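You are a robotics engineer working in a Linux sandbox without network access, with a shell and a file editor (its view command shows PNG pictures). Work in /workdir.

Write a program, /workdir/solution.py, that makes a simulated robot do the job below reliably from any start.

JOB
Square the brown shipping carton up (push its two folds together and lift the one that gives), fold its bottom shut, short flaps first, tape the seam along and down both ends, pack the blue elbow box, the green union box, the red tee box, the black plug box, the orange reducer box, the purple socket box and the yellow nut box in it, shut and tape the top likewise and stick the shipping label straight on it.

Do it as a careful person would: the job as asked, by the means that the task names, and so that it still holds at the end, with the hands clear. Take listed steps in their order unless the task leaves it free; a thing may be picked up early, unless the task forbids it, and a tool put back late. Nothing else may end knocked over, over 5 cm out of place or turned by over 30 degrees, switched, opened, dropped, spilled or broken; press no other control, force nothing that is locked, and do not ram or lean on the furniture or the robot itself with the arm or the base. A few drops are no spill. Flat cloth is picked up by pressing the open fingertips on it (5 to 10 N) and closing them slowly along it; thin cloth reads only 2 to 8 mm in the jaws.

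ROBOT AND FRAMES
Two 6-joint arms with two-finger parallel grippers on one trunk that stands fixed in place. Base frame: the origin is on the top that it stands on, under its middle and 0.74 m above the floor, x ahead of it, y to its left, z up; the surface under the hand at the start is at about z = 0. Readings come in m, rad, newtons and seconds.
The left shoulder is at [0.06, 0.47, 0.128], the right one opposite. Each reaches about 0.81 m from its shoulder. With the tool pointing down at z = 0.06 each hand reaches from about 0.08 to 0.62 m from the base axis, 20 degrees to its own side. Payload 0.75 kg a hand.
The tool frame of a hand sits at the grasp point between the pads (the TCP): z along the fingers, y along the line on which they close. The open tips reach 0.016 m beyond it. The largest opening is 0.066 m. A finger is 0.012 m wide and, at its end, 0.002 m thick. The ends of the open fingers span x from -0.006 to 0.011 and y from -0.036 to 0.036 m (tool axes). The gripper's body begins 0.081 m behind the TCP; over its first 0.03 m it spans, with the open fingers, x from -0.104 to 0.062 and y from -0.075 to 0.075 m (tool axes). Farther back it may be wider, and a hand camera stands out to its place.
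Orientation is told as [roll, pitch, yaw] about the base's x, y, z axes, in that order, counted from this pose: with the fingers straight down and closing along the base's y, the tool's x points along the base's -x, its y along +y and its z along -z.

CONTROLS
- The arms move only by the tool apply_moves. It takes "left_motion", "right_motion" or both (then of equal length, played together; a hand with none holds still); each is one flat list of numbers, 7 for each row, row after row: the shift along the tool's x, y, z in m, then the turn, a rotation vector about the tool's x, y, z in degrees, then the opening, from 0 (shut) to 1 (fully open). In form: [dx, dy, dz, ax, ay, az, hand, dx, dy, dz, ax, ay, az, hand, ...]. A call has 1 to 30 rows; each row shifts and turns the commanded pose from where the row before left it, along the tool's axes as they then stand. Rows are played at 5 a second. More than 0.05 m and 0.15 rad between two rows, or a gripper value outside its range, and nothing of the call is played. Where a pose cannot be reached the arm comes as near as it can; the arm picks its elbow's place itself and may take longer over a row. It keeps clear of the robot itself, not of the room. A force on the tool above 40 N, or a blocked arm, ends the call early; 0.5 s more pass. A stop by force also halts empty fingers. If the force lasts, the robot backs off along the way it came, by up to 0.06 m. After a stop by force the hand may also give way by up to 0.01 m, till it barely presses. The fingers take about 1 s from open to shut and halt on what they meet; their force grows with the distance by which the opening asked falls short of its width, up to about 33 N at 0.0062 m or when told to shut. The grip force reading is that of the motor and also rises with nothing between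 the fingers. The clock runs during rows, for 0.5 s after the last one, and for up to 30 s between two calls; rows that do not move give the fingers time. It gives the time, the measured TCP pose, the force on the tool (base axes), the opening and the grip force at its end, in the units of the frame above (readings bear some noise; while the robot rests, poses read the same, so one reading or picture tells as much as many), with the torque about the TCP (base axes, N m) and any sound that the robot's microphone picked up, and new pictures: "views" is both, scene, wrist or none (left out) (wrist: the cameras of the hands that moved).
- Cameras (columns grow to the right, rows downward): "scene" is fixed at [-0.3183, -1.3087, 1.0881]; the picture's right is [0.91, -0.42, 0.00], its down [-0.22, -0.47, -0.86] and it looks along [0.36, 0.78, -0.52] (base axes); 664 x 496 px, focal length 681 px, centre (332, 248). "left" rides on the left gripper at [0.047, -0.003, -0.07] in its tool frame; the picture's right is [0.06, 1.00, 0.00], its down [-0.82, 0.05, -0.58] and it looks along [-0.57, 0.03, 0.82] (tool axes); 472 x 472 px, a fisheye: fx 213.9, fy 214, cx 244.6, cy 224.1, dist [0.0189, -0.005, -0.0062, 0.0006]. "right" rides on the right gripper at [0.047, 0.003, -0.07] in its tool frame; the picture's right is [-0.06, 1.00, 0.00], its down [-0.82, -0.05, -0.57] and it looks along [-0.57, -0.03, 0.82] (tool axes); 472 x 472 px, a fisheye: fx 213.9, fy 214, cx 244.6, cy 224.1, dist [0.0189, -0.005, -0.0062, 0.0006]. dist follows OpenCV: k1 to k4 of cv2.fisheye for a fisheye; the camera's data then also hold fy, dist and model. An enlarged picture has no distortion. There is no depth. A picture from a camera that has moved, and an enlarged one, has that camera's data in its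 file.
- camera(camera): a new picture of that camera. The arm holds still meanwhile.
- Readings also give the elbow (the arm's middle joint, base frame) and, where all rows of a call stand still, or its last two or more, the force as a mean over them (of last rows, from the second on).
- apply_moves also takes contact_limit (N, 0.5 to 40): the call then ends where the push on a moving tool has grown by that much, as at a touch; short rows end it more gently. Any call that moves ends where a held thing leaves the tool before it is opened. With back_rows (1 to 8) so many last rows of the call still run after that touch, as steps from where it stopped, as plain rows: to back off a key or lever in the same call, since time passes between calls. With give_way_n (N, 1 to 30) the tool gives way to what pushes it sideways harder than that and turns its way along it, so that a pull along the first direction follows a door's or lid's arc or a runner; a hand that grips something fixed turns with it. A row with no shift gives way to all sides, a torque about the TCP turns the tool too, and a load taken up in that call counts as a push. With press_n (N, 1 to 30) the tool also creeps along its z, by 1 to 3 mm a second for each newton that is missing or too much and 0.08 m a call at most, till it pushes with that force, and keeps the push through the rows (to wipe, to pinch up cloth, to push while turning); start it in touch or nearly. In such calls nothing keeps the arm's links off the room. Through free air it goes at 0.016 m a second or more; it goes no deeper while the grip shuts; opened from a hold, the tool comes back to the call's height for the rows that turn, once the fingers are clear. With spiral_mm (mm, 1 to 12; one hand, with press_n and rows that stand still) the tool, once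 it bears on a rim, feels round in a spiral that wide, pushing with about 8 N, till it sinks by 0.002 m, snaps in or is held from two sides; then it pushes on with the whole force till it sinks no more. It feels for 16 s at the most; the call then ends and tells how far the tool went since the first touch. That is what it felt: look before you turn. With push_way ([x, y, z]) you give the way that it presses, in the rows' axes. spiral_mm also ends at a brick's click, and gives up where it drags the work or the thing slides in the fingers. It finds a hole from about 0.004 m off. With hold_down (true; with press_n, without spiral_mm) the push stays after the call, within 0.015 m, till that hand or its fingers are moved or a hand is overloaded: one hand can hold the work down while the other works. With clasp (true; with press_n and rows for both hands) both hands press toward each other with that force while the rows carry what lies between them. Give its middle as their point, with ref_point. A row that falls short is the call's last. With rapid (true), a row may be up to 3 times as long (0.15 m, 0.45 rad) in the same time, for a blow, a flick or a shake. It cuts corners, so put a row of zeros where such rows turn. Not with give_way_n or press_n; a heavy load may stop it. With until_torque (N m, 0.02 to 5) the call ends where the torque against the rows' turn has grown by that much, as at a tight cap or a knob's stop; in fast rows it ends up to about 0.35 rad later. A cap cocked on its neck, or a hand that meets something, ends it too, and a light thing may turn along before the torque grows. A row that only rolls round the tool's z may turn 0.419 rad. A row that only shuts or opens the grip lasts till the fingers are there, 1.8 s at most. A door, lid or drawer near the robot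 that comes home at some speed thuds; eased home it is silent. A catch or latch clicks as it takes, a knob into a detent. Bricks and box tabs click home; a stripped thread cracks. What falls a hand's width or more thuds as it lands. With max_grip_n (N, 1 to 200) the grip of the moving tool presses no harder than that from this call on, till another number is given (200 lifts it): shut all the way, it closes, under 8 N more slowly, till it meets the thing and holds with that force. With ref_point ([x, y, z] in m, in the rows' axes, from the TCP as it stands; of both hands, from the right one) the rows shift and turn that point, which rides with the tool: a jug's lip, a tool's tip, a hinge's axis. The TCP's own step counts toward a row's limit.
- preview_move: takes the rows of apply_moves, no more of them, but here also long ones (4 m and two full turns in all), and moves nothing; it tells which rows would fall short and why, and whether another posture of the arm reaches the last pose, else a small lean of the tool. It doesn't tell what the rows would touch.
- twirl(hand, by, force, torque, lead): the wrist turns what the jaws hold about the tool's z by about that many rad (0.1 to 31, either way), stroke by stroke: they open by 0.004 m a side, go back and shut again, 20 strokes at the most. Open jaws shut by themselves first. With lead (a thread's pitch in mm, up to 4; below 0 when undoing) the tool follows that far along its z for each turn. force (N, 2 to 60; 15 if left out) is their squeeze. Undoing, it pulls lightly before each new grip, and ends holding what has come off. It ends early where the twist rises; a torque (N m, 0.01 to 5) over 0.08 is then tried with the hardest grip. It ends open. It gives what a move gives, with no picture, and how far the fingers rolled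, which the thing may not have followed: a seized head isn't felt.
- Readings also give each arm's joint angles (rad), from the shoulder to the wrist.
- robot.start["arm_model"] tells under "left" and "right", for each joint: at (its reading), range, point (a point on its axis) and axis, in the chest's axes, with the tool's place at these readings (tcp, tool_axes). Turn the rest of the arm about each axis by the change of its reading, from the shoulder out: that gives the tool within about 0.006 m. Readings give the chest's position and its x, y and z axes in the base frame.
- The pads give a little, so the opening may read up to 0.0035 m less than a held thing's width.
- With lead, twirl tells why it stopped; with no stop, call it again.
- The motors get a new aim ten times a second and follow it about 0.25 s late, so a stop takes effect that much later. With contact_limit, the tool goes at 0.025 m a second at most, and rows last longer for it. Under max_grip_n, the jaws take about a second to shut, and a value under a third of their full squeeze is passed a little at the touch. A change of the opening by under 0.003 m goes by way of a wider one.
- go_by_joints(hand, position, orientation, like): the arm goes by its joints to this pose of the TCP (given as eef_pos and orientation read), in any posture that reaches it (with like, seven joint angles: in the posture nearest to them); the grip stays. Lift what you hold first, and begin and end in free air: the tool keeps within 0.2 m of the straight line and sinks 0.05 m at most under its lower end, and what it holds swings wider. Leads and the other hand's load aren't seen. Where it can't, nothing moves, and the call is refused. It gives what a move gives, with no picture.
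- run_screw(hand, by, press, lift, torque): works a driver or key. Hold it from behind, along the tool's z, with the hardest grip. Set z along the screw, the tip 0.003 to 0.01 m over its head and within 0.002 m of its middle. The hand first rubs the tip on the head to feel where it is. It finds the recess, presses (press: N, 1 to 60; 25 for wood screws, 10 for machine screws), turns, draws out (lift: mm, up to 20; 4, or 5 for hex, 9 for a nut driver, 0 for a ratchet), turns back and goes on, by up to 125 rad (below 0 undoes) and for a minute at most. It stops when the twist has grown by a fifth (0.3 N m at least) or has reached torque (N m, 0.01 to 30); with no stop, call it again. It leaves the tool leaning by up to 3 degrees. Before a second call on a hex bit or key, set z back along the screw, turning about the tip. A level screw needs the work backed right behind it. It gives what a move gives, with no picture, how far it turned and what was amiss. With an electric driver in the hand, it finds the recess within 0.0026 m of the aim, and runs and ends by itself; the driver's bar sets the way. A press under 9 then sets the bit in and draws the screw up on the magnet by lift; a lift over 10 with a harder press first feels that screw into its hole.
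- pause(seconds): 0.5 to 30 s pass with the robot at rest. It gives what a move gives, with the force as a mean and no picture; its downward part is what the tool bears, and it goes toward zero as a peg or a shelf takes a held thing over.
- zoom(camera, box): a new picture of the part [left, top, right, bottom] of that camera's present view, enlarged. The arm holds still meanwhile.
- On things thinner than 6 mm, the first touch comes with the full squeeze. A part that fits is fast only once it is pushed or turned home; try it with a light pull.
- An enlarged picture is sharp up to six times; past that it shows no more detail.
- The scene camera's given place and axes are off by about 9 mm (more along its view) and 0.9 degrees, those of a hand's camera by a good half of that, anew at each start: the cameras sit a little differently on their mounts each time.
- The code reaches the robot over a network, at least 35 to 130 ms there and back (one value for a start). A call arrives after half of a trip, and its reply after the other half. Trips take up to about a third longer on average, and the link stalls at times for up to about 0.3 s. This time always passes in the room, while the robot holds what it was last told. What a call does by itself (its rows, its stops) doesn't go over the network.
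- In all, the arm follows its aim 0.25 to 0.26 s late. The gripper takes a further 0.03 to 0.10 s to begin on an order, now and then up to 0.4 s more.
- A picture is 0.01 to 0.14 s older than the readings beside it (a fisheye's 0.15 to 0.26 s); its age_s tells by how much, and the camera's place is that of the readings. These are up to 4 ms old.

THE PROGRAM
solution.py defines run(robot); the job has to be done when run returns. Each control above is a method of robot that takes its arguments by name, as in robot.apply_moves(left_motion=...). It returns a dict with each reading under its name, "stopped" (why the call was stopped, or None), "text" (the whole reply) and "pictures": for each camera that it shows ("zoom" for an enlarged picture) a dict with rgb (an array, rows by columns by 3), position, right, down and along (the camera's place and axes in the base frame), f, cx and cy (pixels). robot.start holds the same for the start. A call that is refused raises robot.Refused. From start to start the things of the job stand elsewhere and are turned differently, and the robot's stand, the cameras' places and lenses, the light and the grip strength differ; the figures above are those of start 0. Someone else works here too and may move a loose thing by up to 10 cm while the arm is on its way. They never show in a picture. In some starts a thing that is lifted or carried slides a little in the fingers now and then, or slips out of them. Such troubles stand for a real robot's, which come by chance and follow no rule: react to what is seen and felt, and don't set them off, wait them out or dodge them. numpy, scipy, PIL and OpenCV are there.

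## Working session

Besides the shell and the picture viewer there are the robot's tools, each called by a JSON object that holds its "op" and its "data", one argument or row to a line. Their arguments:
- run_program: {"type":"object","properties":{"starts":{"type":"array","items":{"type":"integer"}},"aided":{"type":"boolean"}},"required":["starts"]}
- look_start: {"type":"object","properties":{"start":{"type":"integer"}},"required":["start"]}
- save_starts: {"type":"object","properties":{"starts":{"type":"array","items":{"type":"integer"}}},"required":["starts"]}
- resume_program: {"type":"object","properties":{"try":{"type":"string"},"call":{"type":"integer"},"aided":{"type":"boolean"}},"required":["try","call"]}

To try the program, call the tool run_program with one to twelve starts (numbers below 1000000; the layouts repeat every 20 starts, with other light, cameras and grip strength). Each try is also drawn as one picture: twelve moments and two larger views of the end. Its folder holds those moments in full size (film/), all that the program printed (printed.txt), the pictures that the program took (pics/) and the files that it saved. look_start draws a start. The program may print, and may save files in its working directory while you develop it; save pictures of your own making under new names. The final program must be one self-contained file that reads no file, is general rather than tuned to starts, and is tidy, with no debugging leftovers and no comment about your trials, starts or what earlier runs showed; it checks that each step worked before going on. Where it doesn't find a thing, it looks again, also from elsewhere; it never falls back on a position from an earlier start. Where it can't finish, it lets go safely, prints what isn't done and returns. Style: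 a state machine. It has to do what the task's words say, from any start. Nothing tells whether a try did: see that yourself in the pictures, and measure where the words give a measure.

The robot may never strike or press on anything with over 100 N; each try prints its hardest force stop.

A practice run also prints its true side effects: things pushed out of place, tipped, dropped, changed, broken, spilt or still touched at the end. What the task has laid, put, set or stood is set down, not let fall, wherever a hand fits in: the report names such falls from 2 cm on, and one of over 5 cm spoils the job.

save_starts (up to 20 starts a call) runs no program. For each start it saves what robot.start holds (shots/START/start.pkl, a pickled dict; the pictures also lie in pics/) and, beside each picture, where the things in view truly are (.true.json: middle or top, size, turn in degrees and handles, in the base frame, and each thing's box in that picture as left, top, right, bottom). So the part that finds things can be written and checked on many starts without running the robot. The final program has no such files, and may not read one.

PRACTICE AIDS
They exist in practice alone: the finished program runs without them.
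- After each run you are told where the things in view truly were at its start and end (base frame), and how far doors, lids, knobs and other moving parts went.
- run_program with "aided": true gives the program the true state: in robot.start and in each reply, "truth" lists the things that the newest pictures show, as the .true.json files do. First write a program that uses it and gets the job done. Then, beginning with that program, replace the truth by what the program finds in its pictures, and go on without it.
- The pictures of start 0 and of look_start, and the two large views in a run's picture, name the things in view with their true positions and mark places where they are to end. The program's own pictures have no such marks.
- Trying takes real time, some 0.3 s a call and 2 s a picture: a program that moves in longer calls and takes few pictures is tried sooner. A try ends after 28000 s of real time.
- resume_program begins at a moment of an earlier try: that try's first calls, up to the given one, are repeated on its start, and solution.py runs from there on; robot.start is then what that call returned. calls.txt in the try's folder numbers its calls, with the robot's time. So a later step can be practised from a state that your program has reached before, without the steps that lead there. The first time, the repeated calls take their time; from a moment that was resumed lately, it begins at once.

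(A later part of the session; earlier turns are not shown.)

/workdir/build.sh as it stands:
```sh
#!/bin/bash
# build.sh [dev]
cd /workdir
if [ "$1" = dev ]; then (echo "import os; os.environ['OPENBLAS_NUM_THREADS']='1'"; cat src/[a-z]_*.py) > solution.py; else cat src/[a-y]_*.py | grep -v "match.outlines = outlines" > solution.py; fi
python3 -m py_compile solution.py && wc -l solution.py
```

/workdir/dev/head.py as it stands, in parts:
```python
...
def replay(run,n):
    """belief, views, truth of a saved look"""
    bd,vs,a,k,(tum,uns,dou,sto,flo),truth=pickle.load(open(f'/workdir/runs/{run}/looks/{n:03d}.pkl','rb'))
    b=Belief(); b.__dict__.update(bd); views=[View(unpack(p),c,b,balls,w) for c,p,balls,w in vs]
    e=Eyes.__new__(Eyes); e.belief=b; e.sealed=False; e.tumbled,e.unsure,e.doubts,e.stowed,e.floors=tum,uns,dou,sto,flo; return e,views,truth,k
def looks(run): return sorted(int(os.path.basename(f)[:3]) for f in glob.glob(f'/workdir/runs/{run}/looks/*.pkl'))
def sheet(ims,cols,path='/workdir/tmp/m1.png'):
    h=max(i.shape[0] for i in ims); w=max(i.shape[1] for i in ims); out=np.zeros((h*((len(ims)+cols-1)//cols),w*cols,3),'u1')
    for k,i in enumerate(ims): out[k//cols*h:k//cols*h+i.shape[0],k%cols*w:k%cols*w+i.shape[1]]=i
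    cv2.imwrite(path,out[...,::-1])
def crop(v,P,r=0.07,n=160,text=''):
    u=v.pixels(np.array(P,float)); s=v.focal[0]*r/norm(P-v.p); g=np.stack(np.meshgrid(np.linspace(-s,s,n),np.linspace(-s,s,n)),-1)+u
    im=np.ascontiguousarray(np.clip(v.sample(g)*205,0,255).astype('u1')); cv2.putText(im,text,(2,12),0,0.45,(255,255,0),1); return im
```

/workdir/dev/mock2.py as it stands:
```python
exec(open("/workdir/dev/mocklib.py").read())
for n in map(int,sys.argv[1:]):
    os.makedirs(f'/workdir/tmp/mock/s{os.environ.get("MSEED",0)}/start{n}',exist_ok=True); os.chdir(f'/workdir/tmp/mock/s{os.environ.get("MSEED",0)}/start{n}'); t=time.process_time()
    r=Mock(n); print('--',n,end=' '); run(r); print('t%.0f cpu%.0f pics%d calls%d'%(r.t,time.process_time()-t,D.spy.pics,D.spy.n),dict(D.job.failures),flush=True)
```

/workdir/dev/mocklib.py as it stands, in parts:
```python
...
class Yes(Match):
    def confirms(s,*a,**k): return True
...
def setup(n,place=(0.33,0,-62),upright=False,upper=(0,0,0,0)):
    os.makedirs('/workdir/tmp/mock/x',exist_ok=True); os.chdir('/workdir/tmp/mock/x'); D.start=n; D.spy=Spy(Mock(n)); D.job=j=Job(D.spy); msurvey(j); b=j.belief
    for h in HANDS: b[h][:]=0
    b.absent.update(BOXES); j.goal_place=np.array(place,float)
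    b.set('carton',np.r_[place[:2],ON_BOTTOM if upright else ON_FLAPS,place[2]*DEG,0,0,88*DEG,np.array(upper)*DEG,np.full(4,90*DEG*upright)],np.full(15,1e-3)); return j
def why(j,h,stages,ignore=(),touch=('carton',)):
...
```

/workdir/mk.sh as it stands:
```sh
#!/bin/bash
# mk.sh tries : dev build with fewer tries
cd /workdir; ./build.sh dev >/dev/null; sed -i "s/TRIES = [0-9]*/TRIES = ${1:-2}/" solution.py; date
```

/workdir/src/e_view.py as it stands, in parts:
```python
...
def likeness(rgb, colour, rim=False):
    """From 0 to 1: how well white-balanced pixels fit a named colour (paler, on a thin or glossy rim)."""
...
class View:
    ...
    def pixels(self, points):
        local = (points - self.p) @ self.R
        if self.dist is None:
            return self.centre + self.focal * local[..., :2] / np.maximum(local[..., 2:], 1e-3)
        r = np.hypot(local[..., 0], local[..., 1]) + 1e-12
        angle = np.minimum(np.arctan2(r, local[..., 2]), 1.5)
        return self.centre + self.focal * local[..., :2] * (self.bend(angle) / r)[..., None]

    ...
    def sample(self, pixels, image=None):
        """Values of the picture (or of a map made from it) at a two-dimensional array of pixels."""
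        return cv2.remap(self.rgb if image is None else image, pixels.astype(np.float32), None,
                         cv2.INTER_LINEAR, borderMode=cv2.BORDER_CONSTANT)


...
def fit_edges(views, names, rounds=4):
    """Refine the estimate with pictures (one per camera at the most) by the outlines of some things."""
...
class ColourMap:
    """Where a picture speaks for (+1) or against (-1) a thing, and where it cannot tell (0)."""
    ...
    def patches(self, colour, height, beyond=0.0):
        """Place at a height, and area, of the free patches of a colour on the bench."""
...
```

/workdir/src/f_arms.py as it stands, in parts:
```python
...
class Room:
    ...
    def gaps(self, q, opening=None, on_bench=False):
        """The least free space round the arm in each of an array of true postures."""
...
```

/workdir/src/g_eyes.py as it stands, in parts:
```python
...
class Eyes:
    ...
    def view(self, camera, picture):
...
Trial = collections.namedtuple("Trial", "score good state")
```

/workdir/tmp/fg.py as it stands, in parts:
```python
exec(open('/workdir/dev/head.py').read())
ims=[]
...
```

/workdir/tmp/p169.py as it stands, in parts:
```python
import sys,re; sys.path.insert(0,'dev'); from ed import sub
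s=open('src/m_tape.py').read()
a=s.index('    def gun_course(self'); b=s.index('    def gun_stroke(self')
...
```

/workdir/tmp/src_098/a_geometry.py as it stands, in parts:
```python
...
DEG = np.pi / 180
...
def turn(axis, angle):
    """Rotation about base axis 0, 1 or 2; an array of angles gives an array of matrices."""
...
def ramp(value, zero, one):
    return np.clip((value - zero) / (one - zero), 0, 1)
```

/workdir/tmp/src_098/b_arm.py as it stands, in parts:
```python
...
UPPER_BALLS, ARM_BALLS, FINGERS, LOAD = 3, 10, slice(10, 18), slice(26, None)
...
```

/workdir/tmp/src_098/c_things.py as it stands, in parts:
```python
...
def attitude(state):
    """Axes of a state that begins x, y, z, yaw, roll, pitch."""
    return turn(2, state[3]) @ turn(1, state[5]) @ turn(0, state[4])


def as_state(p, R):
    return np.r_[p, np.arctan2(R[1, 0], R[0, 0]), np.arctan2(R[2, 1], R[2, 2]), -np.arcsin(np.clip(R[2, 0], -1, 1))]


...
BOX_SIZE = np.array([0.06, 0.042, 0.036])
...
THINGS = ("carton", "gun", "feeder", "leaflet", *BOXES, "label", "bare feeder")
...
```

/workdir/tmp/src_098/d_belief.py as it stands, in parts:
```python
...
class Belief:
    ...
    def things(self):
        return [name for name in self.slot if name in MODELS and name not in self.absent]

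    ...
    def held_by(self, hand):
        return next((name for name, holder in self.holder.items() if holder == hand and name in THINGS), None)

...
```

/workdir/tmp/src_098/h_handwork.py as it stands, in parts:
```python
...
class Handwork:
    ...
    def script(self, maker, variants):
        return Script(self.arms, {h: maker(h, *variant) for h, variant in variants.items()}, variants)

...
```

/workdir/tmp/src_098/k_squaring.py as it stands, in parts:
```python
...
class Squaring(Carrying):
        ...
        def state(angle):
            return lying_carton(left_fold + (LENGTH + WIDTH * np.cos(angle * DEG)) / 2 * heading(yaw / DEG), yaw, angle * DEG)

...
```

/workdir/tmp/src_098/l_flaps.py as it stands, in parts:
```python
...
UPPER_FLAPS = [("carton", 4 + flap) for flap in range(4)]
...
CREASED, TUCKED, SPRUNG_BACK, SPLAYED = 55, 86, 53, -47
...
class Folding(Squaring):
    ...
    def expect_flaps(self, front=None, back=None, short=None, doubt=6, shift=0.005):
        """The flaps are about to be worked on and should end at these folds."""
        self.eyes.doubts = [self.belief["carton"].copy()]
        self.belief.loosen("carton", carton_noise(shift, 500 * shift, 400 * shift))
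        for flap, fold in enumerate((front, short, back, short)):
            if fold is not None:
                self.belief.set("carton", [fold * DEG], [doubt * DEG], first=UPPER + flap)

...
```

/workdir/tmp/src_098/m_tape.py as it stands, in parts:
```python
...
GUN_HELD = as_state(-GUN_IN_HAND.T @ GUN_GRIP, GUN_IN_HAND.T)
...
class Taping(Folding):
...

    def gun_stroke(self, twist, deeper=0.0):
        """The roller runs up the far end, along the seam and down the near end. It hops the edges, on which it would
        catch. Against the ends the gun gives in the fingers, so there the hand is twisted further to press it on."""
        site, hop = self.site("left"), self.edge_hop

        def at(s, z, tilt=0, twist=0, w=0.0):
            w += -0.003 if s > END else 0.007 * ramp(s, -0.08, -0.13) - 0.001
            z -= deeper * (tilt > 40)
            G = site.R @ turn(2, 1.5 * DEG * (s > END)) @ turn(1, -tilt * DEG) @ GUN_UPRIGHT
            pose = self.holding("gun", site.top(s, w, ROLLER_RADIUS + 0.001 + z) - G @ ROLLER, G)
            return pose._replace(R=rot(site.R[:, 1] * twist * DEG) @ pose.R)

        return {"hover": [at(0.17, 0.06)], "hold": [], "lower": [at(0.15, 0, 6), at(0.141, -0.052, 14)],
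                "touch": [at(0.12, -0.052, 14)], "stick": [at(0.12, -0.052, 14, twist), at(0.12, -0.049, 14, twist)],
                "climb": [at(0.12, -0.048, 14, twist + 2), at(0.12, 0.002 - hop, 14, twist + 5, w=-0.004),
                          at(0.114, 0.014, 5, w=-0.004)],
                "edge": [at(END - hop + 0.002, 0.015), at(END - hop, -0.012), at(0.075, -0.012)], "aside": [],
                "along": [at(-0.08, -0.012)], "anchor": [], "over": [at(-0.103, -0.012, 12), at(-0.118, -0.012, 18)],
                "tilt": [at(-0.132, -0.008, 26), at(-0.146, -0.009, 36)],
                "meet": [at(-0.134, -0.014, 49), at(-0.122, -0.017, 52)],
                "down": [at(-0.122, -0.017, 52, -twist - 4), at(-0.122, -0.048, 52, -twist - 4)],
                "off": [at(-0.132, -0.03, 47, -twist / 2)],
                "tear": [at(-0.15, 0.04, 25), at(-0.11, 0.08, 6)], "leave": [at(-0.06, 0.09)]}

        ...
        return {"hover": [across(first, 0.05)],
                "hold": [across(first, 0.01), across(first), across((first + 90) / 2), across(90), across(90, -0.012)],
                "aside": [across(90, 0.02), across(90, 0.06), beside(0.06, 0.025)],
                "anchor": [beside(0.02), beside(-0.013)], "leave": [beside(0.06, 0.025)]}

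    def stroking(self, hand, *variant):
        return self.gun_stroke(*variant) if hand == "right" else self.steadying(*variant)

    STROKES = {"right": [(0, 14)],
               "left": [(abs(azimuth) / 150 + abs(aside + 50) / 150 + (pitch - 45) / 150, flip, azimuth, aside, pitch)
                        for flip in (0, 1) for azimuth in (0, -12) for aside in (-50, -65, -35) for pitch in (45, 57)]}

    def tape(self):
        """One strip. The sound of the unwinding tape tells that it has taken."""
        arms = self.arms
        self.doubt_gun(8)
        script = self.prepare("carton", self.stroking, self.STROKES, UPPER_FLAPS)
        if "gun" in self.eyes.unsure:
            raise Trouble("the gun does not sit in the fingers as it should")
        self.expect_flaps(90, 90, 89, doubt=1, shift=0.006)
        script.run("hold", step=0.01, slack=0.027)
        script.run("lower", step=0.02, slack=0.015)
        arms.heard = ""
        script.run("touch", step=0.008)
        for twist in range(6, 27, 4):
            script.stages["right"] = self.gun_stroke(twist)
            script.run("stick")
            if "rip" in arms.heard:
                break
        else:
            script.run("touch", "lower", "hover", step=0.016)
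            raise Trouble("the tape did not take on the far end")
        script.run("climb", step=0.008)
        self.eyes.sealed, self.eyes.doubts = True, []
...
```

```bash
cd /workdir; cat > tmp/p172.py <<'E'
import sys; sys.path.insert(0,'dev'); from ed import sub
sub('m_tape','''    def gun_stroke(self, twist, deeper=0.0):''','''    def gun_stroke(self, steeper, twist=14, deeper=0.0):''')
sub('m_tape','''            z -= deeper * (tilt > 40)
''','''            z, tilt = z - deeper * (tilt > 40), tilt + steeper * ramp(tilt, 18, 49)
''')
sub('m_tape','''STROKES = {"right": [(0, 14)],''','''STROKES = {"right": [(abs(steeper) / 7, steeper) for steeper in (0, 4, -4, 8, -8)],''')
sub('m_tape','''        self.expect_flaps(90, 90, 89, doubt=1, shift=0.006)
''','''        self.expect_flaps(90, 90, 89, doubt=1, shift=0.006)
        stroke = functools.partial(self.gun_stroke, *script.variants["right"])
''')
s=open('src/m_tape.py').read().replace('script.stages["right"] = self.gun_stroke(','script.stages["right"] = stroke('); open('src/m_tape.py','w').write(s)
E
python3 tmp/p172.py; head -20 src/a_geometry.py; grep -n "gun_stroke" src/*.py dev/*.py; cat > tmp/t1.py <<'E'
import functools
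exec(open('/workdir/dev/mocklib.py').read())
np.set_printoptions(precision=3,suppress=True,linewidth=200)
for pl,fe in (((0.308,0.018,-40),(0.374,-0.200,-110*DEG)),((0.33,-0.02,-52),(0.366,-0.222,-94*DEG)),((0.33,-0.02,-52),(0.2,-0.3,-94*DEG))):
  j=setup(102,place=pl,upright=True,upper=(SPRUNG_BACK,TUCKED)*2); b=j.belief
  b['feeder'][[0,1,3]]=fe; print(pl,fe)
  for piv in (-6,0,6):
    P=turn(1,piv*DEG); b["gun"][:], b.holder["gun"] = as_state(P@GUN_HELD[:3],P@attitude(GUN_HELD)), "right"
    print(piv,[why(j,'right',j.gun_stroke(s),UPPER_FLAPS).split('|')[1] for s in (-8,-4,0,4,8)])
E
python3 tmp/t1.py; grep -h "gun in hand\|held gun\|pivot" runs/095_start8*/log.txt | head -8 | cut -c1-200
```

```text
"""Set up, tape, pack, close and label a shipping carton with two arms.

The job is a state machine (class Job). It rests on three layers:
  Belief and Eyes  keep one Gaussian estimate of the things, the cameras' mounts and the
                   arms' reading errors, and refine it by fitting model edges to pictures;
  Arms             moves the true fingertips, and plans joint paths round all that is known;
  the skills       each do one piece of handwork and are checked by looking afterwards.
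Lengths are in metres; angles in the skills are in degrees, elsewhere in radians.
"""
import collections
import contextlib
import itertools

import cv2
import numpy as np

cv2.setNumThreads(1)

DEG = np.pi / 180
X, Y, Z = np.eye(3)
src/m_tape.py:160:    def gun_stroke(self, steeper, twist=14, deeper=0.0):
src/m_tape.py:203:        return self.gun_stroke(*variant) if hand == "right" else self.steadying(*variant)
src/m_tape.py:217:        stroke = functools.partial(self.gun_stroke, *script.variants["right"])
(0.308, 0.018, -40) (0.374, -0.2, -1.9198621771937625)
-6 [' m0.66 j6@down0 g15@meet0', ' m0.65 j6@down0 g7@meet0', ' m0.63 j1@meet0 g0@meet0', ' m0.61 j1@meet0 g-6@meet0', ' m0.58 j1@meet0 g-13@meet0']
0 [' m0.58 j4@stick0 g25@meet0', ' m0.58 j4@stick0 g19@meet0', ' m0.58 j4@stick0 g12@meet0', ' m0.58 j4@stick0 g6@meet0', ' m0.57 j6@down0 g0@meet0']
6 [' m0.43 j4@stick0 g36@meet0', ' m0.43 j4@stick0 g31@meet0', ' m0.43 j4@stick0 g25@meet0', ' m0.43 j4@stick0 g20@meet0', ' m0.43 j4@stick0 g15@meet0']
(0.33, -0.02, -52) (0.366, -0.222, -1.6406094968746698)
-6 [' m0.63 j1@meet0 g9@lower1', ' m0.60 j1@meet0 g9@lower1', ' m0.57 j1@meet0 g9@lower1', ' m0.54 j1@meet0 g9@lower1', ' m0.51 j1@meet0 g9@lower1']
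0 [' m0.51 j4@stick0 g9@lower1', ' m0.51 j4@stick0 g9@lower1', ' m0.51 j4@stick0 g9@lower1', ' m0.51 j4@stick0 g9@lower1', ' m0.51 j4@stick0 g9@lower1']
6 [' m0.36 j4@stick0 g9@lower1', ' m0.36 j4@stick0 g9@lower1', ' m0.36 j4@stick0 g9@lower1', ' m0.36 j4@stick0 g9@lower1', ' m0.36 j4@stick0 g9@lower1']
(0.33, -0.02, -52) (0.2, -0.3, -1.6406094968746698)
-6 [' m0.63 j1@meet0 g39@meet0', ' m0.60 j1@meet0 g33@meet0', ' m0.57 j1@meet0 g28@meet0', ' m0.54 j1@meet0 g23@meet1', ' m0.51 j1@meet0 g19@down1']
0 [' m0.51 j4@stick0 g48@meet0', ' m0.51 j4@stick0 g43@meet0', ' m0.51 j4@stick0 g38@meet0', ' m0.51 j4@stick0 g34@meet0', ' m0.51 j4@stick0 g30@meet0']
6 [' m0.36 j4@stick0 g53@stick0', ' m0.36 j4@stick0 g53@stick0', ' m0.36 j4@stick0 g50@meet0', ' m0.36 j4@stick0 g46@meet0', ' m0.36 j4@stick0 g42@meet0']
```

```bash
cd /workdir; cat > tmp/p173.py <<'E'
import sys; sys.path.insert(0,'dev'); from ed import sub
sub('a_geometry','import itertools\n','import functools\nimport itertools\n')
sub('m_tape','gun_stroke(self, steeper, twist','gun_stroke(self, straighter, twist')
sub('m_tape','tilt + steeper * ramp','tilt - straighter * ramp')
sub('m_tape','[(abs(steeper) / 7, steeper) for steeper in (0, 4, -4, 8, -8)]','[(straighter / 9, straighter) for straighter in (0, 4, 8)]')
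sub('f_arms','''        gaps[:, FINGERS, self.touched] = gaps[:, LOAD, self.touched] = 1
''','''        gaps[:, LOAD] -= GUN_SAG * (self.has_gun and not on_bench)
        gaps[:, FINGERS, self.touched] = gaps[:, LOAD, self.touched] = 1
''')
sub('f_arms','''GUN_FLATNESS = 0.48 ''','''GUN_SAG = 0.012
GUN_FLATNESS = 0.48 ''')
sub('y_job','''    TRIES = 5
    ROUNDS = collections.defaultdict(lambda: 8, fold=24, recover=60)
''','''    TRIES = collections.defaultdict(lambda: 6, fold=10, tape=8, return_gun=5, right_gun=3)
    ROUNDS = collections.defaultdict(lambda: 14, fold=32, recover=80)
''')
sub('y_job','''{"fold": 2 * self.TRIES, "right_gun": 3}.get(self.state, self.TRIES):''','''self.TRIES[self.state]:''')
E
python3 tmp/p173.py; grep -n "TRIES" src/*.py; ./mk.sh 5; (MSEED=1 timeout 200 python3 dev/mock2.py 2 9 > tmp/mk1.txt 2>&1 &) ; cat > tmp/t1.py <<'E'
exec(open('/workdir/dev/head.py').read())
np.set_printoptions(precision=2,suppress=True,linewidth=200)
ims=[]
for n in (7,12,23,25,27,36,49):
    e,views,truth,k=replay('099_start104',n); v=views[0]; P=np.array([0.261,0.454,0.025])
    im=crop(v,P,0.06,180,str(n)); rgb=(im/205).astype(np.float32); hsv=cv2.cvtColor(rgb,cv2.COLOR_RGB2HSV)[20:]; m=(hsv[...,0]>100)&(hsv[...,0]<190)&(hsv[...,1]>0.2)
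    if m.sum(): print(n,m.mean(),np.percentile(hsv[m],[20,50,80],axis=0).T.ravel(),likeness(rgb,'green').mean())
    cm=ColourMap(v,'green',['black']); print([(p[:2],round(a,4)) for p,a in cm.patches('green',0.022)])
    ims+=[im,np.repeat((likeness(rgb,'green')*255).astype('u1')[...,None],3,2),np.repeat((likeness(rgb,'black')*255).astype('u1')[...,None],3,2)]
sheet(ims,6)
E
python3 tmp/t1.py
```

```text
src/y_job.py:6:    TRIES = collections.defaultdict(lambda: 6, fold=10, tape=8, return_gun=5, right_gun=3)
src/y_job.py:216:        if self.failures[self.task()] < self.TRIES[self.state]:
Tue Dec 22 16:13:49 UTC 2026
[]
[]
23 0.11986111111111111 [131.25 135.   136.8    0.27   0.41   0.52   0.33   0.48   0.6 ] 0.056665383
[(array([0.25, 0.43]), np.float64(0.0011))]
25 0.11857638888888888 [133.04 135.43 137.56   0.26   0.37   0.47   0.5    0.55   0.67] 0.06789274
[(array([0.26, 0.45]), np.float64(0.003))]
27 0.04732638888888889 [135.   135.94 139.29   0.35   0.45   0.5    0.35   0.51   0.62] 0.034499813
[(array([0.29, 0.44]), np.float64(0.0004))]
36 0.1090625 [136.1  137.42 141.29   0.27   0.44   0.55   0.31   0.35   0.43] 0.06859998
[(array([0.28, 0.42]), np.float64(0.0008))]
49 0.1076388888888889 [133.12 135.   136.92   0.25   0.39   0.52   0.35   0.48   0.61] 0.061226238
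[(array([0.26, 0.44]), np.float64(0.0022))]
```

View /workdir/tmp/m1.png

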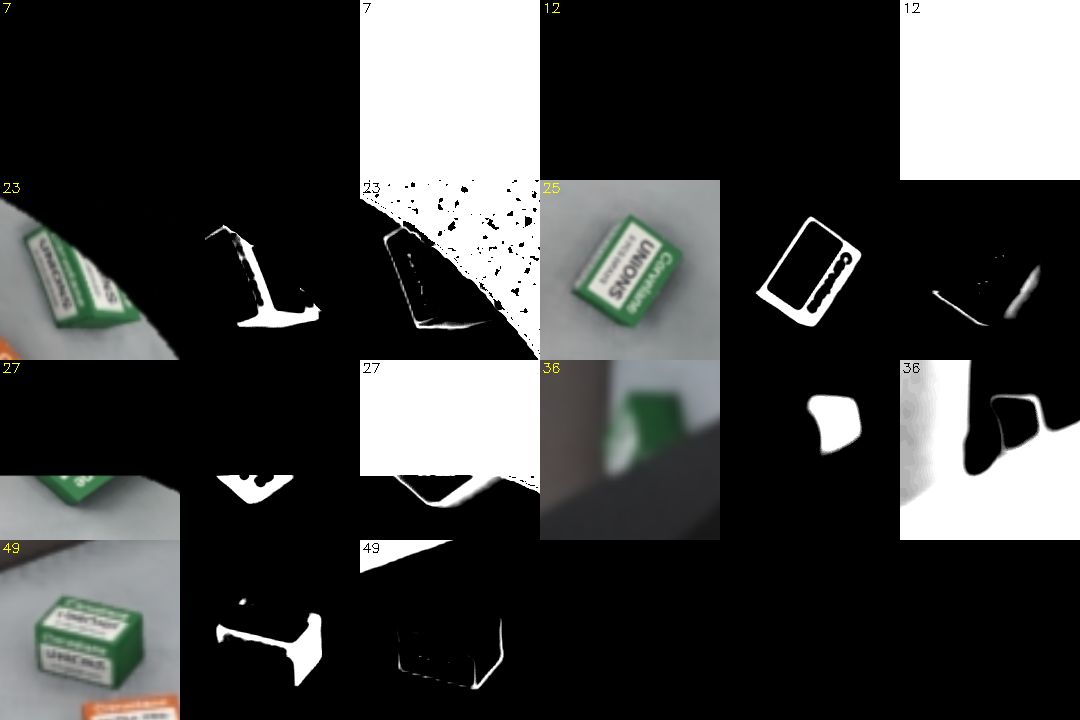

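```bash
cd /workdir; cat > tmp/p174.py <<'E'
import sys; sys.path.insert(0,'dev'); from ed import sub
sub('g_eyes','''        unmistakable = name != "black" or match.confirms(name, 1, least=7) or matched > 0.8 * (match.name == name).sum() > 15
        return Trial(matched - 0.8 * (seen - matched), match.confirms(name) and unmistakable, fitted)
''','''        good = match.confirms(name)
        if name == "black":
            good &= match.confirms(name, 1, least=7) or matched > 0.8 * (match.name == name).sum() > 15
            good &= name in belief.holder or not all(coloured(view, fitted) for view in views)
        return Trial(matched - 0.8 * (seen - matched), good, fitted)
''')
sub('g_eyes','''class Eyes:
''','''def coloured(view, state):
    """Whether a picture shows one of the darker boxes' colours where a box in this state would be."""
    inside = np.array(list(itertools.product(np.linspace(-0.42, 0.42, 6), repeat=3))) * BOX_SIZE
    rgb = view.sample(view.pixels(state[:3] + inside @ attitude(state).T)[None])
    return max(likeness(rgb, colour).mean() for colour in ("green", "blue", "purple")) > 0.12


class Eyes:
''')
E
python3 tmp/p174.py; cat > tmp/t1.py <<'E'
exec(open('/workdir/dev/head.py').read())
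np.set_printoptions(precision=2,suppress=True,linewidth=200)
def share(view,state):
    inside = np.array(list(itertools.product(np.linspace(-0.42, 0.42, 6), repeat=3))) * BOX_SIZE
    px=view.pixels(state[:3] + inside @ attitude(state).T)[None]; rgb = view.sample(px)
    return round(float(max(likeness(rgb, colour).mean() for colour in ("green", "blue", "purple"))),2)
for n in (23,25,49):
    e,views,truth,k=replay('099_start104',n); e.belief['black'][:2]=0.261,0.454; print(n,share(views[0],e.belief['black']))
B,G=[],[]
for run in sorted(glob.glob('runs/095_start*'))[:12]:
    run=run[5:]
    for n in looks(run)[5:10]+looks(run)[17:19]:
        e,views,truth,k=replay(run,n); e.gun_fallen=False
        if 'black' not in e.belief or 'green' not in e.belief or e.belief.held_by('left'): continue
        m=fit_edges(views[:1],[x for x in e.belief.things() if x in THINGS])
        if m.confirms('black',least=18): B.append(share(views[0],e.belief['black']))
        if m.confirms('green',least=14): G.append(share(views[0],e.belief['green']))
print(sorted(B)); print(sorted(G))
E
python3 tmp/t1.py; cat tmp/mk1.txt | cut -c1-250 | tail
```

```text
23 0.24
25 0.26
49 0.28
[0.0, 0.0, 0.0, 0.0, 0.0, 0.0, 0.0, 0.0, 0.0, 0.0, 0.0, 0.0, 0.0, 0.0, 0.0, 0.0, 0.0, 0.0, 0.0, 0.0, 0.0, 0.0, 0.0, 0.0, 0.0, 0.0, 0.0, 0.0, 0.0, 0.0, 0.0, 0.0, 0.0, 0.0, 0.0, 0.0, 0.0]
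[0.14, 0.18, 0.22, 0.23, 0.24, 0.25, 0.26, 0.27, 0.28, 0.28, 0.29, 0.3, 0.31, 0.31, 0.32, 0.32, 0.36, 0.4, 0.4, 0.42, 0.44, 0.46, 0.46, 0.47, 0.47, 0.49, 0.5, 0.54, 0.62]
```

```bash
cd /workdir; sleep 45; cat tmp/mk1.txt | cut -c1-250 | tail; ./mk.sh 5; (MSEED=2 timeout 200 python3 dev/mock2.py 13 17 > tmp/mk2.txt 2>&1 &); MSEED=3 timeout 200 python3 dev/mock2.py 110 14 2>&1 | cut -c1-250 | tail; cat tmp/mk2.txt | cut -c1-250 | tail; cat mk.sh
```

```text
-- 2 The carton is packed, sealed and labelled.
t982 cpu24 pics196 calls365 {}
-- 9 The carton is packed, sealed and labelled.
t964 cpu17 pics198 calls362 {}
-- 110 The carton is packed, sealed and labelled.
t979 cpu19 pics199 calls364 {}
-- 14 The carton is packed, sealed and labelled.
t1013 cpu25 pics202 calls377 {}
-- 13 The carton is packed, sealed and labelled.
t937 cpu18 pics182 calls340 {}
#!/bin/bash
# mk.sh tries : dev build with fewer tries
cd /workdir; ./build.sh dev >/dev/null; sed -i "s/TRIES = [0-9]*/TRIES = ${1:-2}/" solution.py; date
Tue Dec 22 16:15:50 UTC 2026
```

```bash
cd /workdir; sleep 5; cat tmp/mk2.txt | tail -2; echo '{"truth":0,"snap":[],"stop":[],"jolt":1,"seed":1,"cap":2900}' > tmp/cfg.json; ./mk.sh 5; grep -n "cap" src/z_dev.py | cut -c1-200; grep -n "jolt" src/z_dev.py | cut -c1-250; cp -r src tmp/src_100; ./build.sh >/dev/null; python3 dev/lint.py; cp solution.py tmp/solution_100.py; ./mk.sh 5; df -h /workdir | tail -1
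```

```text
-- 17 The carton is packed, sealed and labelled.
t993 cpu32 pics203 calls370 {}
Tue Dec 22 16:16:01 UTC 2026
147:    if self.state in D.cfg.get('stop', ()) or time.time() - D.t0 > D.cfg.get('cap', 1e9): self.state = 'done'; return
once: ['__contains__']
lines>120: 68 >130: 0 max 130
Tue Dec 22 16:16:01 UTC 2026
/dev/vda        252G   18G   65G  22% /
```

{"op": "run_program", "data": {
  "starts": [110,111,112,113,114,115,116,117,118,119,122,124]
}}

```text
start 110: the program crashed; ended at 0 s after 0 calls; force stops 0; side effects: none; picture: runs/102_start110/film.png
truly, at the start (base frame, m): brown shipping carton middle [0.381, 0.106, 0.002], turned -90.0 degrees; blue elbow box middle [0.335, 0.287, 0.018], turned -140.0 degrees; brown shipping carton inside top [0.336, 0.106, 0.079], turned -90.0 degrees; green union box middle [0.29, 0.414, 0.018], turned -81.0 degrees; red tee box middle [0.549, 0.378, 0.018], turned -123.0 degrees; black plug box middle [0.473, 0.454, 0.018], turned -174.0 degrees; orange reducer box middle [0.16, 0.297, 0.018], turned 15.0 degrees; purple socket box middle [0.225, 0.388, 0.018], turned 87.0 degrees; yellow nut box middle [0.174, 0.169, 0.018], turned -85.0 degrees; shipping label middle [0.243, -0.218, 0.075], turned -113.0 degrees; brown shipping carton back bottom flap middle [0.291, -0.043, 0.011], turned to 0.0 degrees (shut 90.0, open 0.0); brown shipping carton back wall middle [0.38, -0.044, 0.011], turned to 178.0 degrees (shut 90.0, open 0.0); brown shipping carton front bottom flap middle [0.292, 0.107, 0.002], turned to 0.0 degrees (shut 90.0, open 0.0); brown shipping carton left bottom flap middle [0.296, 0.142, 0.008], turned to 0.0 degrees (shut 90.0, open 0.0); brown shipping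 carton right wall middle [0.38, -0.079, 0.004], turned to 2.0 degrees (shut 90.0, open 0.0); brown shipping carton left wall middle [0.381, 0.141, 0.008], turned to 2.0 degrees (shut 90.0, open 0.0)
truly, at the end (base frame, m): brown shipping carton middle [0.381, 0.106, 0.002], turned -90.0 degrees; blue elbow box middle [0.335, 0.287, 0.018], turned -140.0 degrees; brown shipping carton inside top [0.336, 0.106, 0.079], turned -90.0 degrees; green union box middle [0.29, 0.414, 0.018], turned -81.0 degrees; red tee box middle [0.549, 0.378, 0.018], turned -123.0 degrees; black plug box middle [0.473, 0.454, 0.018], turned -174.0 degrees; orange reducer box middle [0.16, 0.297, 0.018], turned 15.0 degrees; purple socket box middle [0.225, 0.388, 0.018], turned 87.0 degrees; yellow nut box middle [0.174, 0.169, 0.018], turned -85.0 degrees; shipping label middle [0.243, -0.218, 0.075], turned -113.0 degrees; brown shipping carton back bottom flap middle [0.291, -0.043, 0.011], turned to 0.0 degrees (shut 90.0, open 0.0); brown shipping carton back wall middle [0.38, -0.044, 0.011], turned to 178.0 degrees (shut 90.0, open 0.0); brown shipping carton front bottom flap middle [0.292, 0.107, 0.002], turned to 0.0 degrees (shut 90.0, open 0.0); brown shipping carton left bottom flap middle [0.296, 0.142, 0.008], turned to 0.0 degrees (shut 90.0, open 0.0); brown shipping carton right wall middle [0.38, -0.079, 0.004], turned to 2.0 degrees (shut 90.0, open 0.0); brown shipping carton left wall middle [0.381, 0.141, 0.008], turned to 2.0 degrees (shut 90.0, open 0.0)
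truly, parts that move: brown shipping carton back bottom flap turns from 90 (shut) to 0 (open) degrees: 0 at the start, 0 to 0 on the way, 0 at the end; brown shipping carton back wall turns from 90 (shut) to 0 (open) degrees: 178 at the start, 178 to 178 on the way, 178 at the end; brown shipping carton front bottom flap turns from 90 (shut) to 0 (open) degrees: 0 at the start, 0 to 0 on the way, 0 at the end; brown shipping carton left bottom flap turns from 90 (shut) to 0 (open) degrees: 0 at the start, 0 to 0 on the way, 0 at the end; brown shipping carton right wall turns from 90 (shut) to 0 (open) degrees: 2 at the start, 2 to 2 on the way, 2 at the end; brown shipping carton left wall turns from 90 (shut) to 0 (open) degrees: 2 at the start, 2 to 2 on the way, 2 at the end
Traceback (most recent call last):
  File "solution.py", line 3402
    TRIES = 5collections.defaultdict(lambda: 6, fold=10, tape=8, return_gun=5, right_gun=3)
            ^
SyntaxError: invalid decimal literal

start 111: the program crashed; ended at 0 s after 0 calls; force stops 0; side effects: none; picture: runs/102_start111/film.png
truly, at the start (base frame, m): brown shipping carton middle [0.348, 0.081, 0.002], turned -84.0 degrees; blue elbow box middle [0.357, 0.284, 0.018], turned -81.0 degrees; brown shipping carton inside top [0.303, 0.077, 0.079], turned -84.0 degrees; green union box middle [0.266, 0.449, 0.018], turned -173.0 degrees; red tee box middle [0.135, 0.048, 0.018], turned 167.0 degrees; black plug box middle [0.233, 0.343, 0.018], turned 175.0 degrees; orange reducer box middle [0.547, 0.212, 0.018], turned -9.0 degrees; purple socket box middle [0.142, 0.165, 0.018], turned 52.0 degrees; yellow nut box middle [0.454, 0.305, 0.018], turned 163.0 degrees; shipping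 label middle [0.372, -0.276, 0.075], turned -101.0 degrees; red tape gun middle [0.455, -0.487, 0.029], turned 1.0 degrees; label feeder middle [0.398, -0.281, 0.038], turned -101.0 degrees; brown shipping carton left top flap middle [0.429, 0.125, 0.008], turned to 0.0 degrees (shut 90.0, open 0.0); brown shipping carton left wall middle [0.344, 0.116, 0.008], turned to 2.0 degrees (shut 90.0, open 0.0); brown shipping carton left bottom flap middle [0.26, 0.108, 0.008], turned to 0.0 degrees (shut 90.0, open 0.0); brown shipping carton front top flap middle [0.436, 0.09, 0.002], turned to 0.0 degrees (shut 90.0, open 0.0)
truly, at the end (base frame, m): brown shipping carton middle [0.348, 0.081, 0.002], turned -84.0 degrees; blue elbow box middle [0.357, 0.284, 0.018], turned -81.0 degrees; brown shipping carton inside top [0.303, 0.077, 0.079], turned -84.0 degrees; green union box middle [0.266, 0.449, 0.018], turned -173.0 degrees; red tee box middle [0.135, 0.048, 0.018], turned 167.0 degrees; black plug box middle [0.233, 0.343, 0.018], turned 175.0 degrees; orange reducer box middle [0.547, 0.212, 0.018], turned -9.0 degrees; purple socket box middle [0.142, 0.165, 0.018], turned 52.0 degrees; yellow nut box middle [0.454, 0.305, 0.018], turned 163.0 degrees; shipping label middle [0.372, -0.276, 0.075], turned -101.0 degrees; red tape gun middle [0.455, -0.487, 0.029], turned 1.0 degrees; label feeder middle [0.398, -0.281, 0.038], turned -101.0 degrees; brown shipping carton left top flap middle [0.429, 0.125, 0.008], turned to 0.0 degrees (shut 90.0, open 0.0); brown shipping carton left wall middle [0.344, 0.116, 0.008], turned to 2.0 degrees (shut 90.0, open 0.0); brown shipping carton left bottom flap middle [0.26, 0.108, 0.008], turned to 0.0 degrees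 (shut 90.0, open 0.0); brown shipping carton front top flap middle [0.436, 0.09, 0.002], turned to 0.0 degrees (shut 90.0, open 0.0)
truly, parts that move: brown shipping carton left top flap turns from 90 (shut) to 0 (open) degrees: 0 at the start, 0 to 0 on the way, 0 at the end; brown shipping carton left wall turns from 90 (shut) to 0 (open) degrees: 2 at the start, 2 to 2 on the way, 2 at the end; brown shipping carton left bottom flap turns from 90 (shut) to 0 (open) degrees: 0 at the start, 0 to 0 on the way, 0 at the end; brown shipping carton front top flap turns from 90 (shut) to 0 (open) degrees: 0 at the start, 0 to 0 on the way, 0 at the end
Traceback (most recent call last):
  File "solution.py", line 3402
    TRIES = 5collections.defaultdict(lambda: 6, fold=10, tape=8, return_gun=5, right_gun=3)
            ^
SyntaxError: invalid decimal literal

start 112: the program crashed; ended at 0 s after 0 calls; force stops 0; side effects: none; picture: runs/102_start112/film.png
truly, at the start (base frame, m): brown shipping carton middle [0.364, 0.108, 0.002], turned -90.0 degrees; blue elbow box middle [0.27, 0.538, 0.018], turned -24.0 degrees; brown shipping carton inside top [0.319, 0.108, 0.079], turned -90.0 degrees; green union box middle [0.252, 0.298, 0.018], turned -36.0 degrees; red tee box middle [0.488, 0.435, 0.018], turned -62.0 degrees; black plug box middle [0.423, 0.347, 0.018], turned -146.0 degrees; orange reducer box middle [0.14, 0.148, 0.018], turned -14.0 degrees; purple socket box middle [0.256, 0.4, 0.018], turned 43.0 degrees; yellow nut box middle [0.599, 0.293, 0.018], turned 71.0 degrees; shipping label middle [0.307, -0.234, 0.075], turned -88.0 degrees; red tape gun middle [0.329, -0.403, 0.029], turned 11.0 degrees; label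 feeder middle [0.333, -0.233, 0.038], turned -88.0 degrees; brown shipping carton left wall middle [0.364, 0.143, 0.008], turned to 2.0 degrees (shut 90.0, open 0.0); brown shipping carton left bottom flap middle [0.279, 0.143, 0.008], turned to 0.0 degrees (shut 90.0, open 0.0); brown shipping carton left top flap middle [0.449, 0.144, 0.008], turned to 0.0 degrees (shut 90.0, open 0.0); brown shipping carton front bottom flap middle [0.275, 0.108, 0.002], turned to 0.0 degrees (shut 90.0, open 0.0)
truly, at the end (base frame, m): brown shipping carton middle [0.364, 0.108, 0.002], turned -90.0 degrees; blue elbow box middle [0.27, 0.538, 0.018], turned -24.0 degrees; brown shipping carton inside top [0.319, 0.108, 0.079], turned -90.0 degrees; green union box middle [0.252, 0.298, 0.018], turned -36.0 degrees; red tee box middle [0.488, 0.435, 0.018], turned -62.0 degrees; black plug box middle [0.423, 0.347, 0.018], turned -146.0 degrees; orange reducer box middle [0.14, 0.148, 0.018], turned -14.0 degrees; purple socket box middle [0.256, 0.4, 0.018], turned 43.0 degrees; yellow nut box middle [0.599, 0.293, 0.018], turned 71.0 degrees; shipping label middle [0.307, -0.234, 0.075], turned -88.0 degrees; red tape gun middle [0.329, -0.403, 0.029], turned 11.0 degrees; label feeder middle [0.333, -0.233, 0.038], turned -88.0 degrees; brown shipping carton left wall middle [0.364, 0.143, 0.008], turned to 2.0 degrees (shut 90.0, open 0.0); brown shipping carton left bottom flap middle [0.279, 0.143, 0.008], turned to 0.0 degrees (shut 90.0, open 0.0); brown shipping carton left top flap middle [0.449, 0.144, 0.008], turned to 0.0 degrees (shut 90.0, open 0.0); brown shipping carton front bottom flap middle [0.275, 0.108, 0.002], turned to 0.0 degrees (shut 90.0, open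 0.0)
truly, parts that move: brown shipping carton left wall turns from 90 (shut) to 0 (open) degrees: 2 at the start, 2 to 2 on the way, 2 at the end; brown shipping carton left bottom flap turns from 90 (shut) to 0 (open) degrees: 0 at the start, 0 to 0 on the way, 0 at the end; brown shipping carton left top flap turns from 90 (shut) to 0 (open) degrees: 0 at the start, 0 to 0 on the way, 0 at the end; brown shipping carton front bottom flap turns from 90 (shut) to 0 (open) degrees: 0 at the start, 0 to 0 on the way, 0 at the end
Traceback (most recent call last):
  File "solution.py", line 3402
    TRIES = 5collections.defaultdict(lambda: 6, fold=10, tape=8, return_gun=5, right_gun=3)
            ^
SyntaxError: invalid decimal literal

start 113: the program crashed; ended at 0 s after 0 calls; force stops 0; side effects: none; picture: runs/102_start113/film.png
truly, at the start (base frame, m): brown shipping carton middle [0.344, 0.11, 0.002], turned -91.0 degrees; blue elbow box middle [0.252, 0.266, 0.018], turned -86.0 degrees; brown shipping carton inside top [0.3, 0.111, 0.079], turned -91.0 degrees; green union box middle [0.127, 0.174, 0.018], turned 174.0 degrees; red tee box middle [0.342, 0.282, 0.018], turned -146.0 degrees; black plug box middle [0.469, 0.388, 0.018], turned 122.0 degrees; orange reducer box middle [0.432, 0.49, 0.018], turned 107.0 degrees; purple socket box middle [0.259, 0.375, 0.018], turned -158.0 degrees; yellow nut box middle [0.244, 0.461, 0.018], turned -63.0 degrees; shipping label middle [0.225, -0.235, 0.075], turned -81.0 degrees; brown shipping carton back bottom flap middle [0.254, -0.038, 0.011], turned to 0.0 degrees (shut 90.0, open 0.0); brown shipping carton back wall middle [0.342, -0.039, 0.011], turned to 178.0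 degrees (shut 90.0, open 0.0); brown shipping carton front bottom flap middle [0.255, 0.111, 0.002], turned to 0.0 degrees (shut 90.0, open 0.0); brown shipping carton back top flap middle [0.431, -0.041, 0.011], turned to 0.0 degrees (shut 90.0, open 0.0); brown shipping carton left bottom flap middle [0.26, 0.146, 0.008], turned to 0.0 degrees (shut 90.0, open 0.0); brown shipping carton left wall middle [0.345, 0.146, 0.008], turned to 2.0 degrees (shut 90.0, open 0.0)
truly, at the end (base frame, m): brown shipping carton middle [0.344, 0.11, 0.002], turned -91.0 degrees; blue elbow box middle [0.252, 0.266, 0.018], turned -86.0 degrees; brown shipping carton inside top [0.3, 0.111, 0.079], turned -91.0 degrees; green union box middle [0.127, 0.174, 0.018], turned 174.0 degrees; red tee box middle [0.342, 0.282, 0.018], turned -146.0 degrees; black plug box middle [0.469, 0.388, 0.018], turned 122.0 degrees; orange reducer box middle [0.432, 0.49, 0.018], turned 107.0 degrees; purple socket box middle [0.259, 0.375, 0.018], turned -158.0 degrees; yellow nut box middle [0.244, 0.461, 0.018], turned -63.0 degrees; shipping label middle [0.225, -0.235, 0.075], turned -81.0 degrees; brown shipping carton back bottom flap middle [0.254, -0.038, 0.011], turned to 0.0 degrees (shut 90.0, open 0.0); brown shipping carton back wall middle [0.342, -0.039, 0.011], turned to 178.0 degrees (shut 90.0, open 0.0); brown shipping carton front bottom flap middle [0.255, 0.111, 0.002], turned to 0.0 degrees (shut 90.0, open 0.0); brown shipping carton back top flap middle [0.431, -0.041, 0.011], turned to 0.0 degrees (shut 90.0, open 0.0); brown shipping carton left bottom flap middle [0.26, 0.146, 0.008], turned to 0.0 degrees (shut 90.0, open 0.0); brown shipping carton left wall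 middle [0.345, 0.146, 0.008], turned to 2.0 degrees (shut 90.0, open 0.0)
truly, parts that move: brown shipping carton back bottom flap turns from 90 (shut) to 0 (open) degrees: 0 at the start, 0 to 0 on the way, 0 at the end; brown shipping carton back wall turns from 90 (shut) to 0 (open) degrees: 178 at the start, 178 to 178 on the way, 178 at the end; brown shipping carton front bottom flap turns from 90 (shut) to 0 (open) degrees: 0 at the start, 0 to 0 on the way, 0 at the end; brown shipping carton back top flap turns from 90 (shut) to 0 (open) degrees: 0 at the start, 0 to 0 on the way, 0 at the end; brown shipping carton left bottom flap turns from 90 (shut) to 0 (open) degrees: 0 at the start, 0 to 0 on the way, 0 at the end; brown shipping carton left wall turns from 90 (shut) to 0 (open) degrees: 2 at the start, 2 to 2 on the way, 2 at the end
Traceback (most recent call last):
  File "solution.py", line 3402
    TRIES = 5collections.defaultdict(lambda: 6, fold=10, tape=8, return_gun=5, right_gun=3)
            ^
SyntaxError: invalid decimal literal

start 114: the program crashed; ended at 0 s after 0 calls; force stops 0; side effects: none; picture: runs/102_start114/film.png
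truly, at the start (base frame, m): brown shipping carton middle [0.33, 0.108, 0.002], turned -102.0 degrees; blue elbow box middle [0.161, 0.129, 0.018], turned -179.0 degrees; brown shipping carton inside top [0.287, 0.117, 0.079], turned -102.0 degrees; green union box middle [0.256, 0.29, 0.018], turned 177.0 degrees; red tee box middle [0.39, 0.277, 0.018], turned -81.0 degrees; black plug box middle [0.586, 0.236, 0.018], turned -11.0 degrees; orange reducer box middle [0.268, 0.365, 0.018], turned -14.0 degrees; purple socket box middle [0.3, 0.467, 0.018], turned 109.0 degrees; yellow nut box middle [0.385, 0.37, 0.018], turned 141.0 degrees; shipping label middle [0.343, -0.231, 0.075], turned -89.0 degrees; red tape gun middle [0.343, -0.409, 0.029], turned 3.0 degrees; label feeder middle [0.369, -0.231, 0.038], turned -89.0 degrees; orange t-shirt middle [0.23, -0.793, 0.026]; brown shipping carton left bottom flap middle [0.255, 0.16, 0.008], turned to 0.0 degrees (shut 90.0, open 0.0); brown shipping carton left wall middle [0.338, 0.142, 0.008], turned to 2.0 degrees (shut 90.0, open 0.0)
truly, at the end (base frame, m): brown shipping carton middle [0.33, 0.108, 0.002], turned -102.0 degrees; blue elbow box middle [0.161, 0.129, 0.018], turned -179.0 degrees; brown shipping carton inside top [0.287, 0.117, 0.079], turned -102.0 degrees; green union box middle [0.256, 0.29, 0.018], turned 177.0 degrees; red tee box middle [0.39, 0.277, 0.018], turned -81.0 degrees; black plug box middle [0.586, 0.236, 0.018], turned -11.0 degrees; orange reducer box middle [0.268, 0.365, 0.018], turned -14.0 degrees; purple socket box middle [0.3, 0.467, 0.018], turned 109.0 degrees; yellow nut box middle [0.385, 0.37, 0.018], turned 141.0 degrees; shipping label middle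 [0.343, -0.231, 0.075], turned -89.0 degrees; red tape gun middle [0.343, -0.409, 0.029], turned 3.0 degrees; label feeder middle [0.369, -0.231, 0.038], turned -89.0 degrees; orange t-shirt middle [0.23, -0.793, 0.026]; brown shipping carton left bottom flap middle [0.255, 0.16, 0.008], turned to 0.0 degrees (shut 90.0, open 0.0); brown shipping carton left wall middle [0.338, 0.142, 0.008], turned to 2.0 degrees (shut 90.0, open 0.0)
truly, parts that move: brown shipping carton left bottom flap turns from 90 (shut) to 0 (open) degrees: 0 at the start, 0 to 0 on the way, 0 at the end; brown shipping carton left wall turns from 90 (shut) to 0 (open) degrees: 2 at the start, 2 to 2 on the way, 2 at the end
Traceback (most recent call last):
  File "solution.py", line 3402
    TRIES = 5collections.defaultdict(lambda: 6, fold=10, tape=8, return_gun=5, right_gun=3)
            ^
SyntaxError: invalid decimal literal

start 115: the program crashed; ended at 0 s after 0 calls; force stops 0; side effects: none; picture: runs/102_start115/film.png
truly, at the start (base frame, m): brown shipping carton middle [0.235, 0.057, 0.002], turned -111.0 degrees; brown shipping carton inside top [0.193, 0.074, 0.079], turned -111.0 degrees; green union box middle [0.269, 0.245, 0.018], turned 32.0 degrees; red tee box middle [0.426, 0.273, 0.018], turned -101.0 degrees; black plug box middle [0.488, 0.409, 0.018], turned -88.0 degrees; orange reducer box middle [0.225, 0.352, 0.018], turned -69.0 degrees; purple socket box middle [0.231, 0.452, 0.018], turned -71.0 degrees; yellow nut box middle [0.399, 0.368, 0.018], turned 170.0 degrees; shipping label middle [0.323, -0.283, 0.075], turned -77.0 degrees; brown shipping carton front top flap middle [0.318, 0.025, 0.002], turned to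 0.0 degrees (shut 90.0, open 0.0); brown shipping carton left top flap middle [0.327, 0.059, 0.008], turned to 0.0 degrees (shut 90.0, open 0.0); brown shipping carton left wall middle [0.248, 0.09, 0.008], turned to 2.0 degrees (shut 90.0, open 0.0); brown shipping carton back top flap middle [0.263, -0.115, 0.011], turned to 0.0 degrees (shut 90.0, open 0.0); brown shipping carton back wall middle [0.18, -0.082, 0.011], turned to 178.0 degrees (shut 90.0, open 0.0); brown shipping carton left bottom flap middle [0.169, 0.121, 0.008], turned to 0.0 degrees (shut 90.0, open 0.0); brown shipping carton front bottom flap middle [0.152, 0.09, 0.002], turned to 0.0 degrees (shut 90.0, open 0.0)
truly, at the end (base frame, m): brown shipping carton middle [0.235, 0.057, 0.002], turned -111.0 degrees; brown shipping carton inside top [0.193, 0.074, 0.079], turned -111.0 degrees; green union box middle [0.269, 0.245, 0.018], turned 32.0 degrees; red tee box middle [0.426, 0.273, 0.018], turned -101.0 degrees; black plug box middle [0.488, 0.409, 0.018], turned -88.0 degrees; orange reducer box middle [0.225, 0.352, 0.018], turned -69.0 degrees; purple socket box middle [0.231, 0.452, 0.018], turned -71.0 degrees; yellow nut box middle [0.399, 0.368, 0.018], turned 170.0 degrees; shipping label middle [0.323, -0.283, 0.075], turned -77.0 degrees; brown shipping carton front top flap middle [0.318, 0.025, 0.002], turned to 0.0 degrees (shut 90.0, open 0.0); brown shipping carton left top flap middle [0.327, 0.059, 0.008], turned to 0.0 degrees (shut 90.0, open 0.0); brown shipping carton left wall middle [0.248, 0.09, 0.008], turned to 2.0 degrees (shut 90.0, open 0.0); brown shipping carton back top flap middle [0.263, -0.115, 0.011], turned to 0.0 degrees (shut 90.0, open 0.0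); brown shipping carton back wall middle [0.18, -0.082, 0.011], turned to 178.0 degrees (shut 90.0, open 0.0); brown shipping carton left bottom flap middle [0.169, 0.121, 0.008], turned to 0.0 degrees (shut 90.0, open 0.0); brown shipping carton front bottom flap middle [0.152, 0.09, 0.002], turned to 0.0 degrees (shut 90.0, open 0.0)
truly, parts that move: brown shipping carton front top flap turns from 90 (shut) to 0 (open) degrees: 0 at the start, 0 to 0 on the way, 0 at the end; brown shipping carton left top flap turns from 90 (shut) to 0 (open) degrees: 0 at the start, 0 to 0 on the way, 0 at the end; brown shipping carton left wall turns from 90 (shut) to 0 (open) degrees: 2 at the start, 2 to 2 on the way, 2 at the end; brown shipping carton back top flap turns from 90 (shut) to 0 (open) degrees: 0 at the start, 0 to 0 on the way, 0 at the end; brown shipping carton back wall turns from 90 (shut) to 0 (open) degrees: 178 at the start, 178 to 178 on the way, 178 at the end; brown shipping carton left bottom flap turns from 90 (shut) to 0 (open) degrees: 0 at the start, 0 to 0 on the way, 0 at the end; brown shipping carton front bottom flap turns from 90 (shut) to 0 (open) degrees: 0 at the start, 0 to 0 on the way, 0 at the end
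Traceback (most recent call last):
  File "solution.py", line 3402
    TRIES = 5collections.defaultdict(lambda: 6, fold=10, tape=8, return_gun=5, right_gun=3)
            ^
SyntaxError: invalid decimal literal

start 116: the program crashed; ended at 0 s after 0 calls; force stops 0; side effects: none; picture: runs/102_start116/film.png
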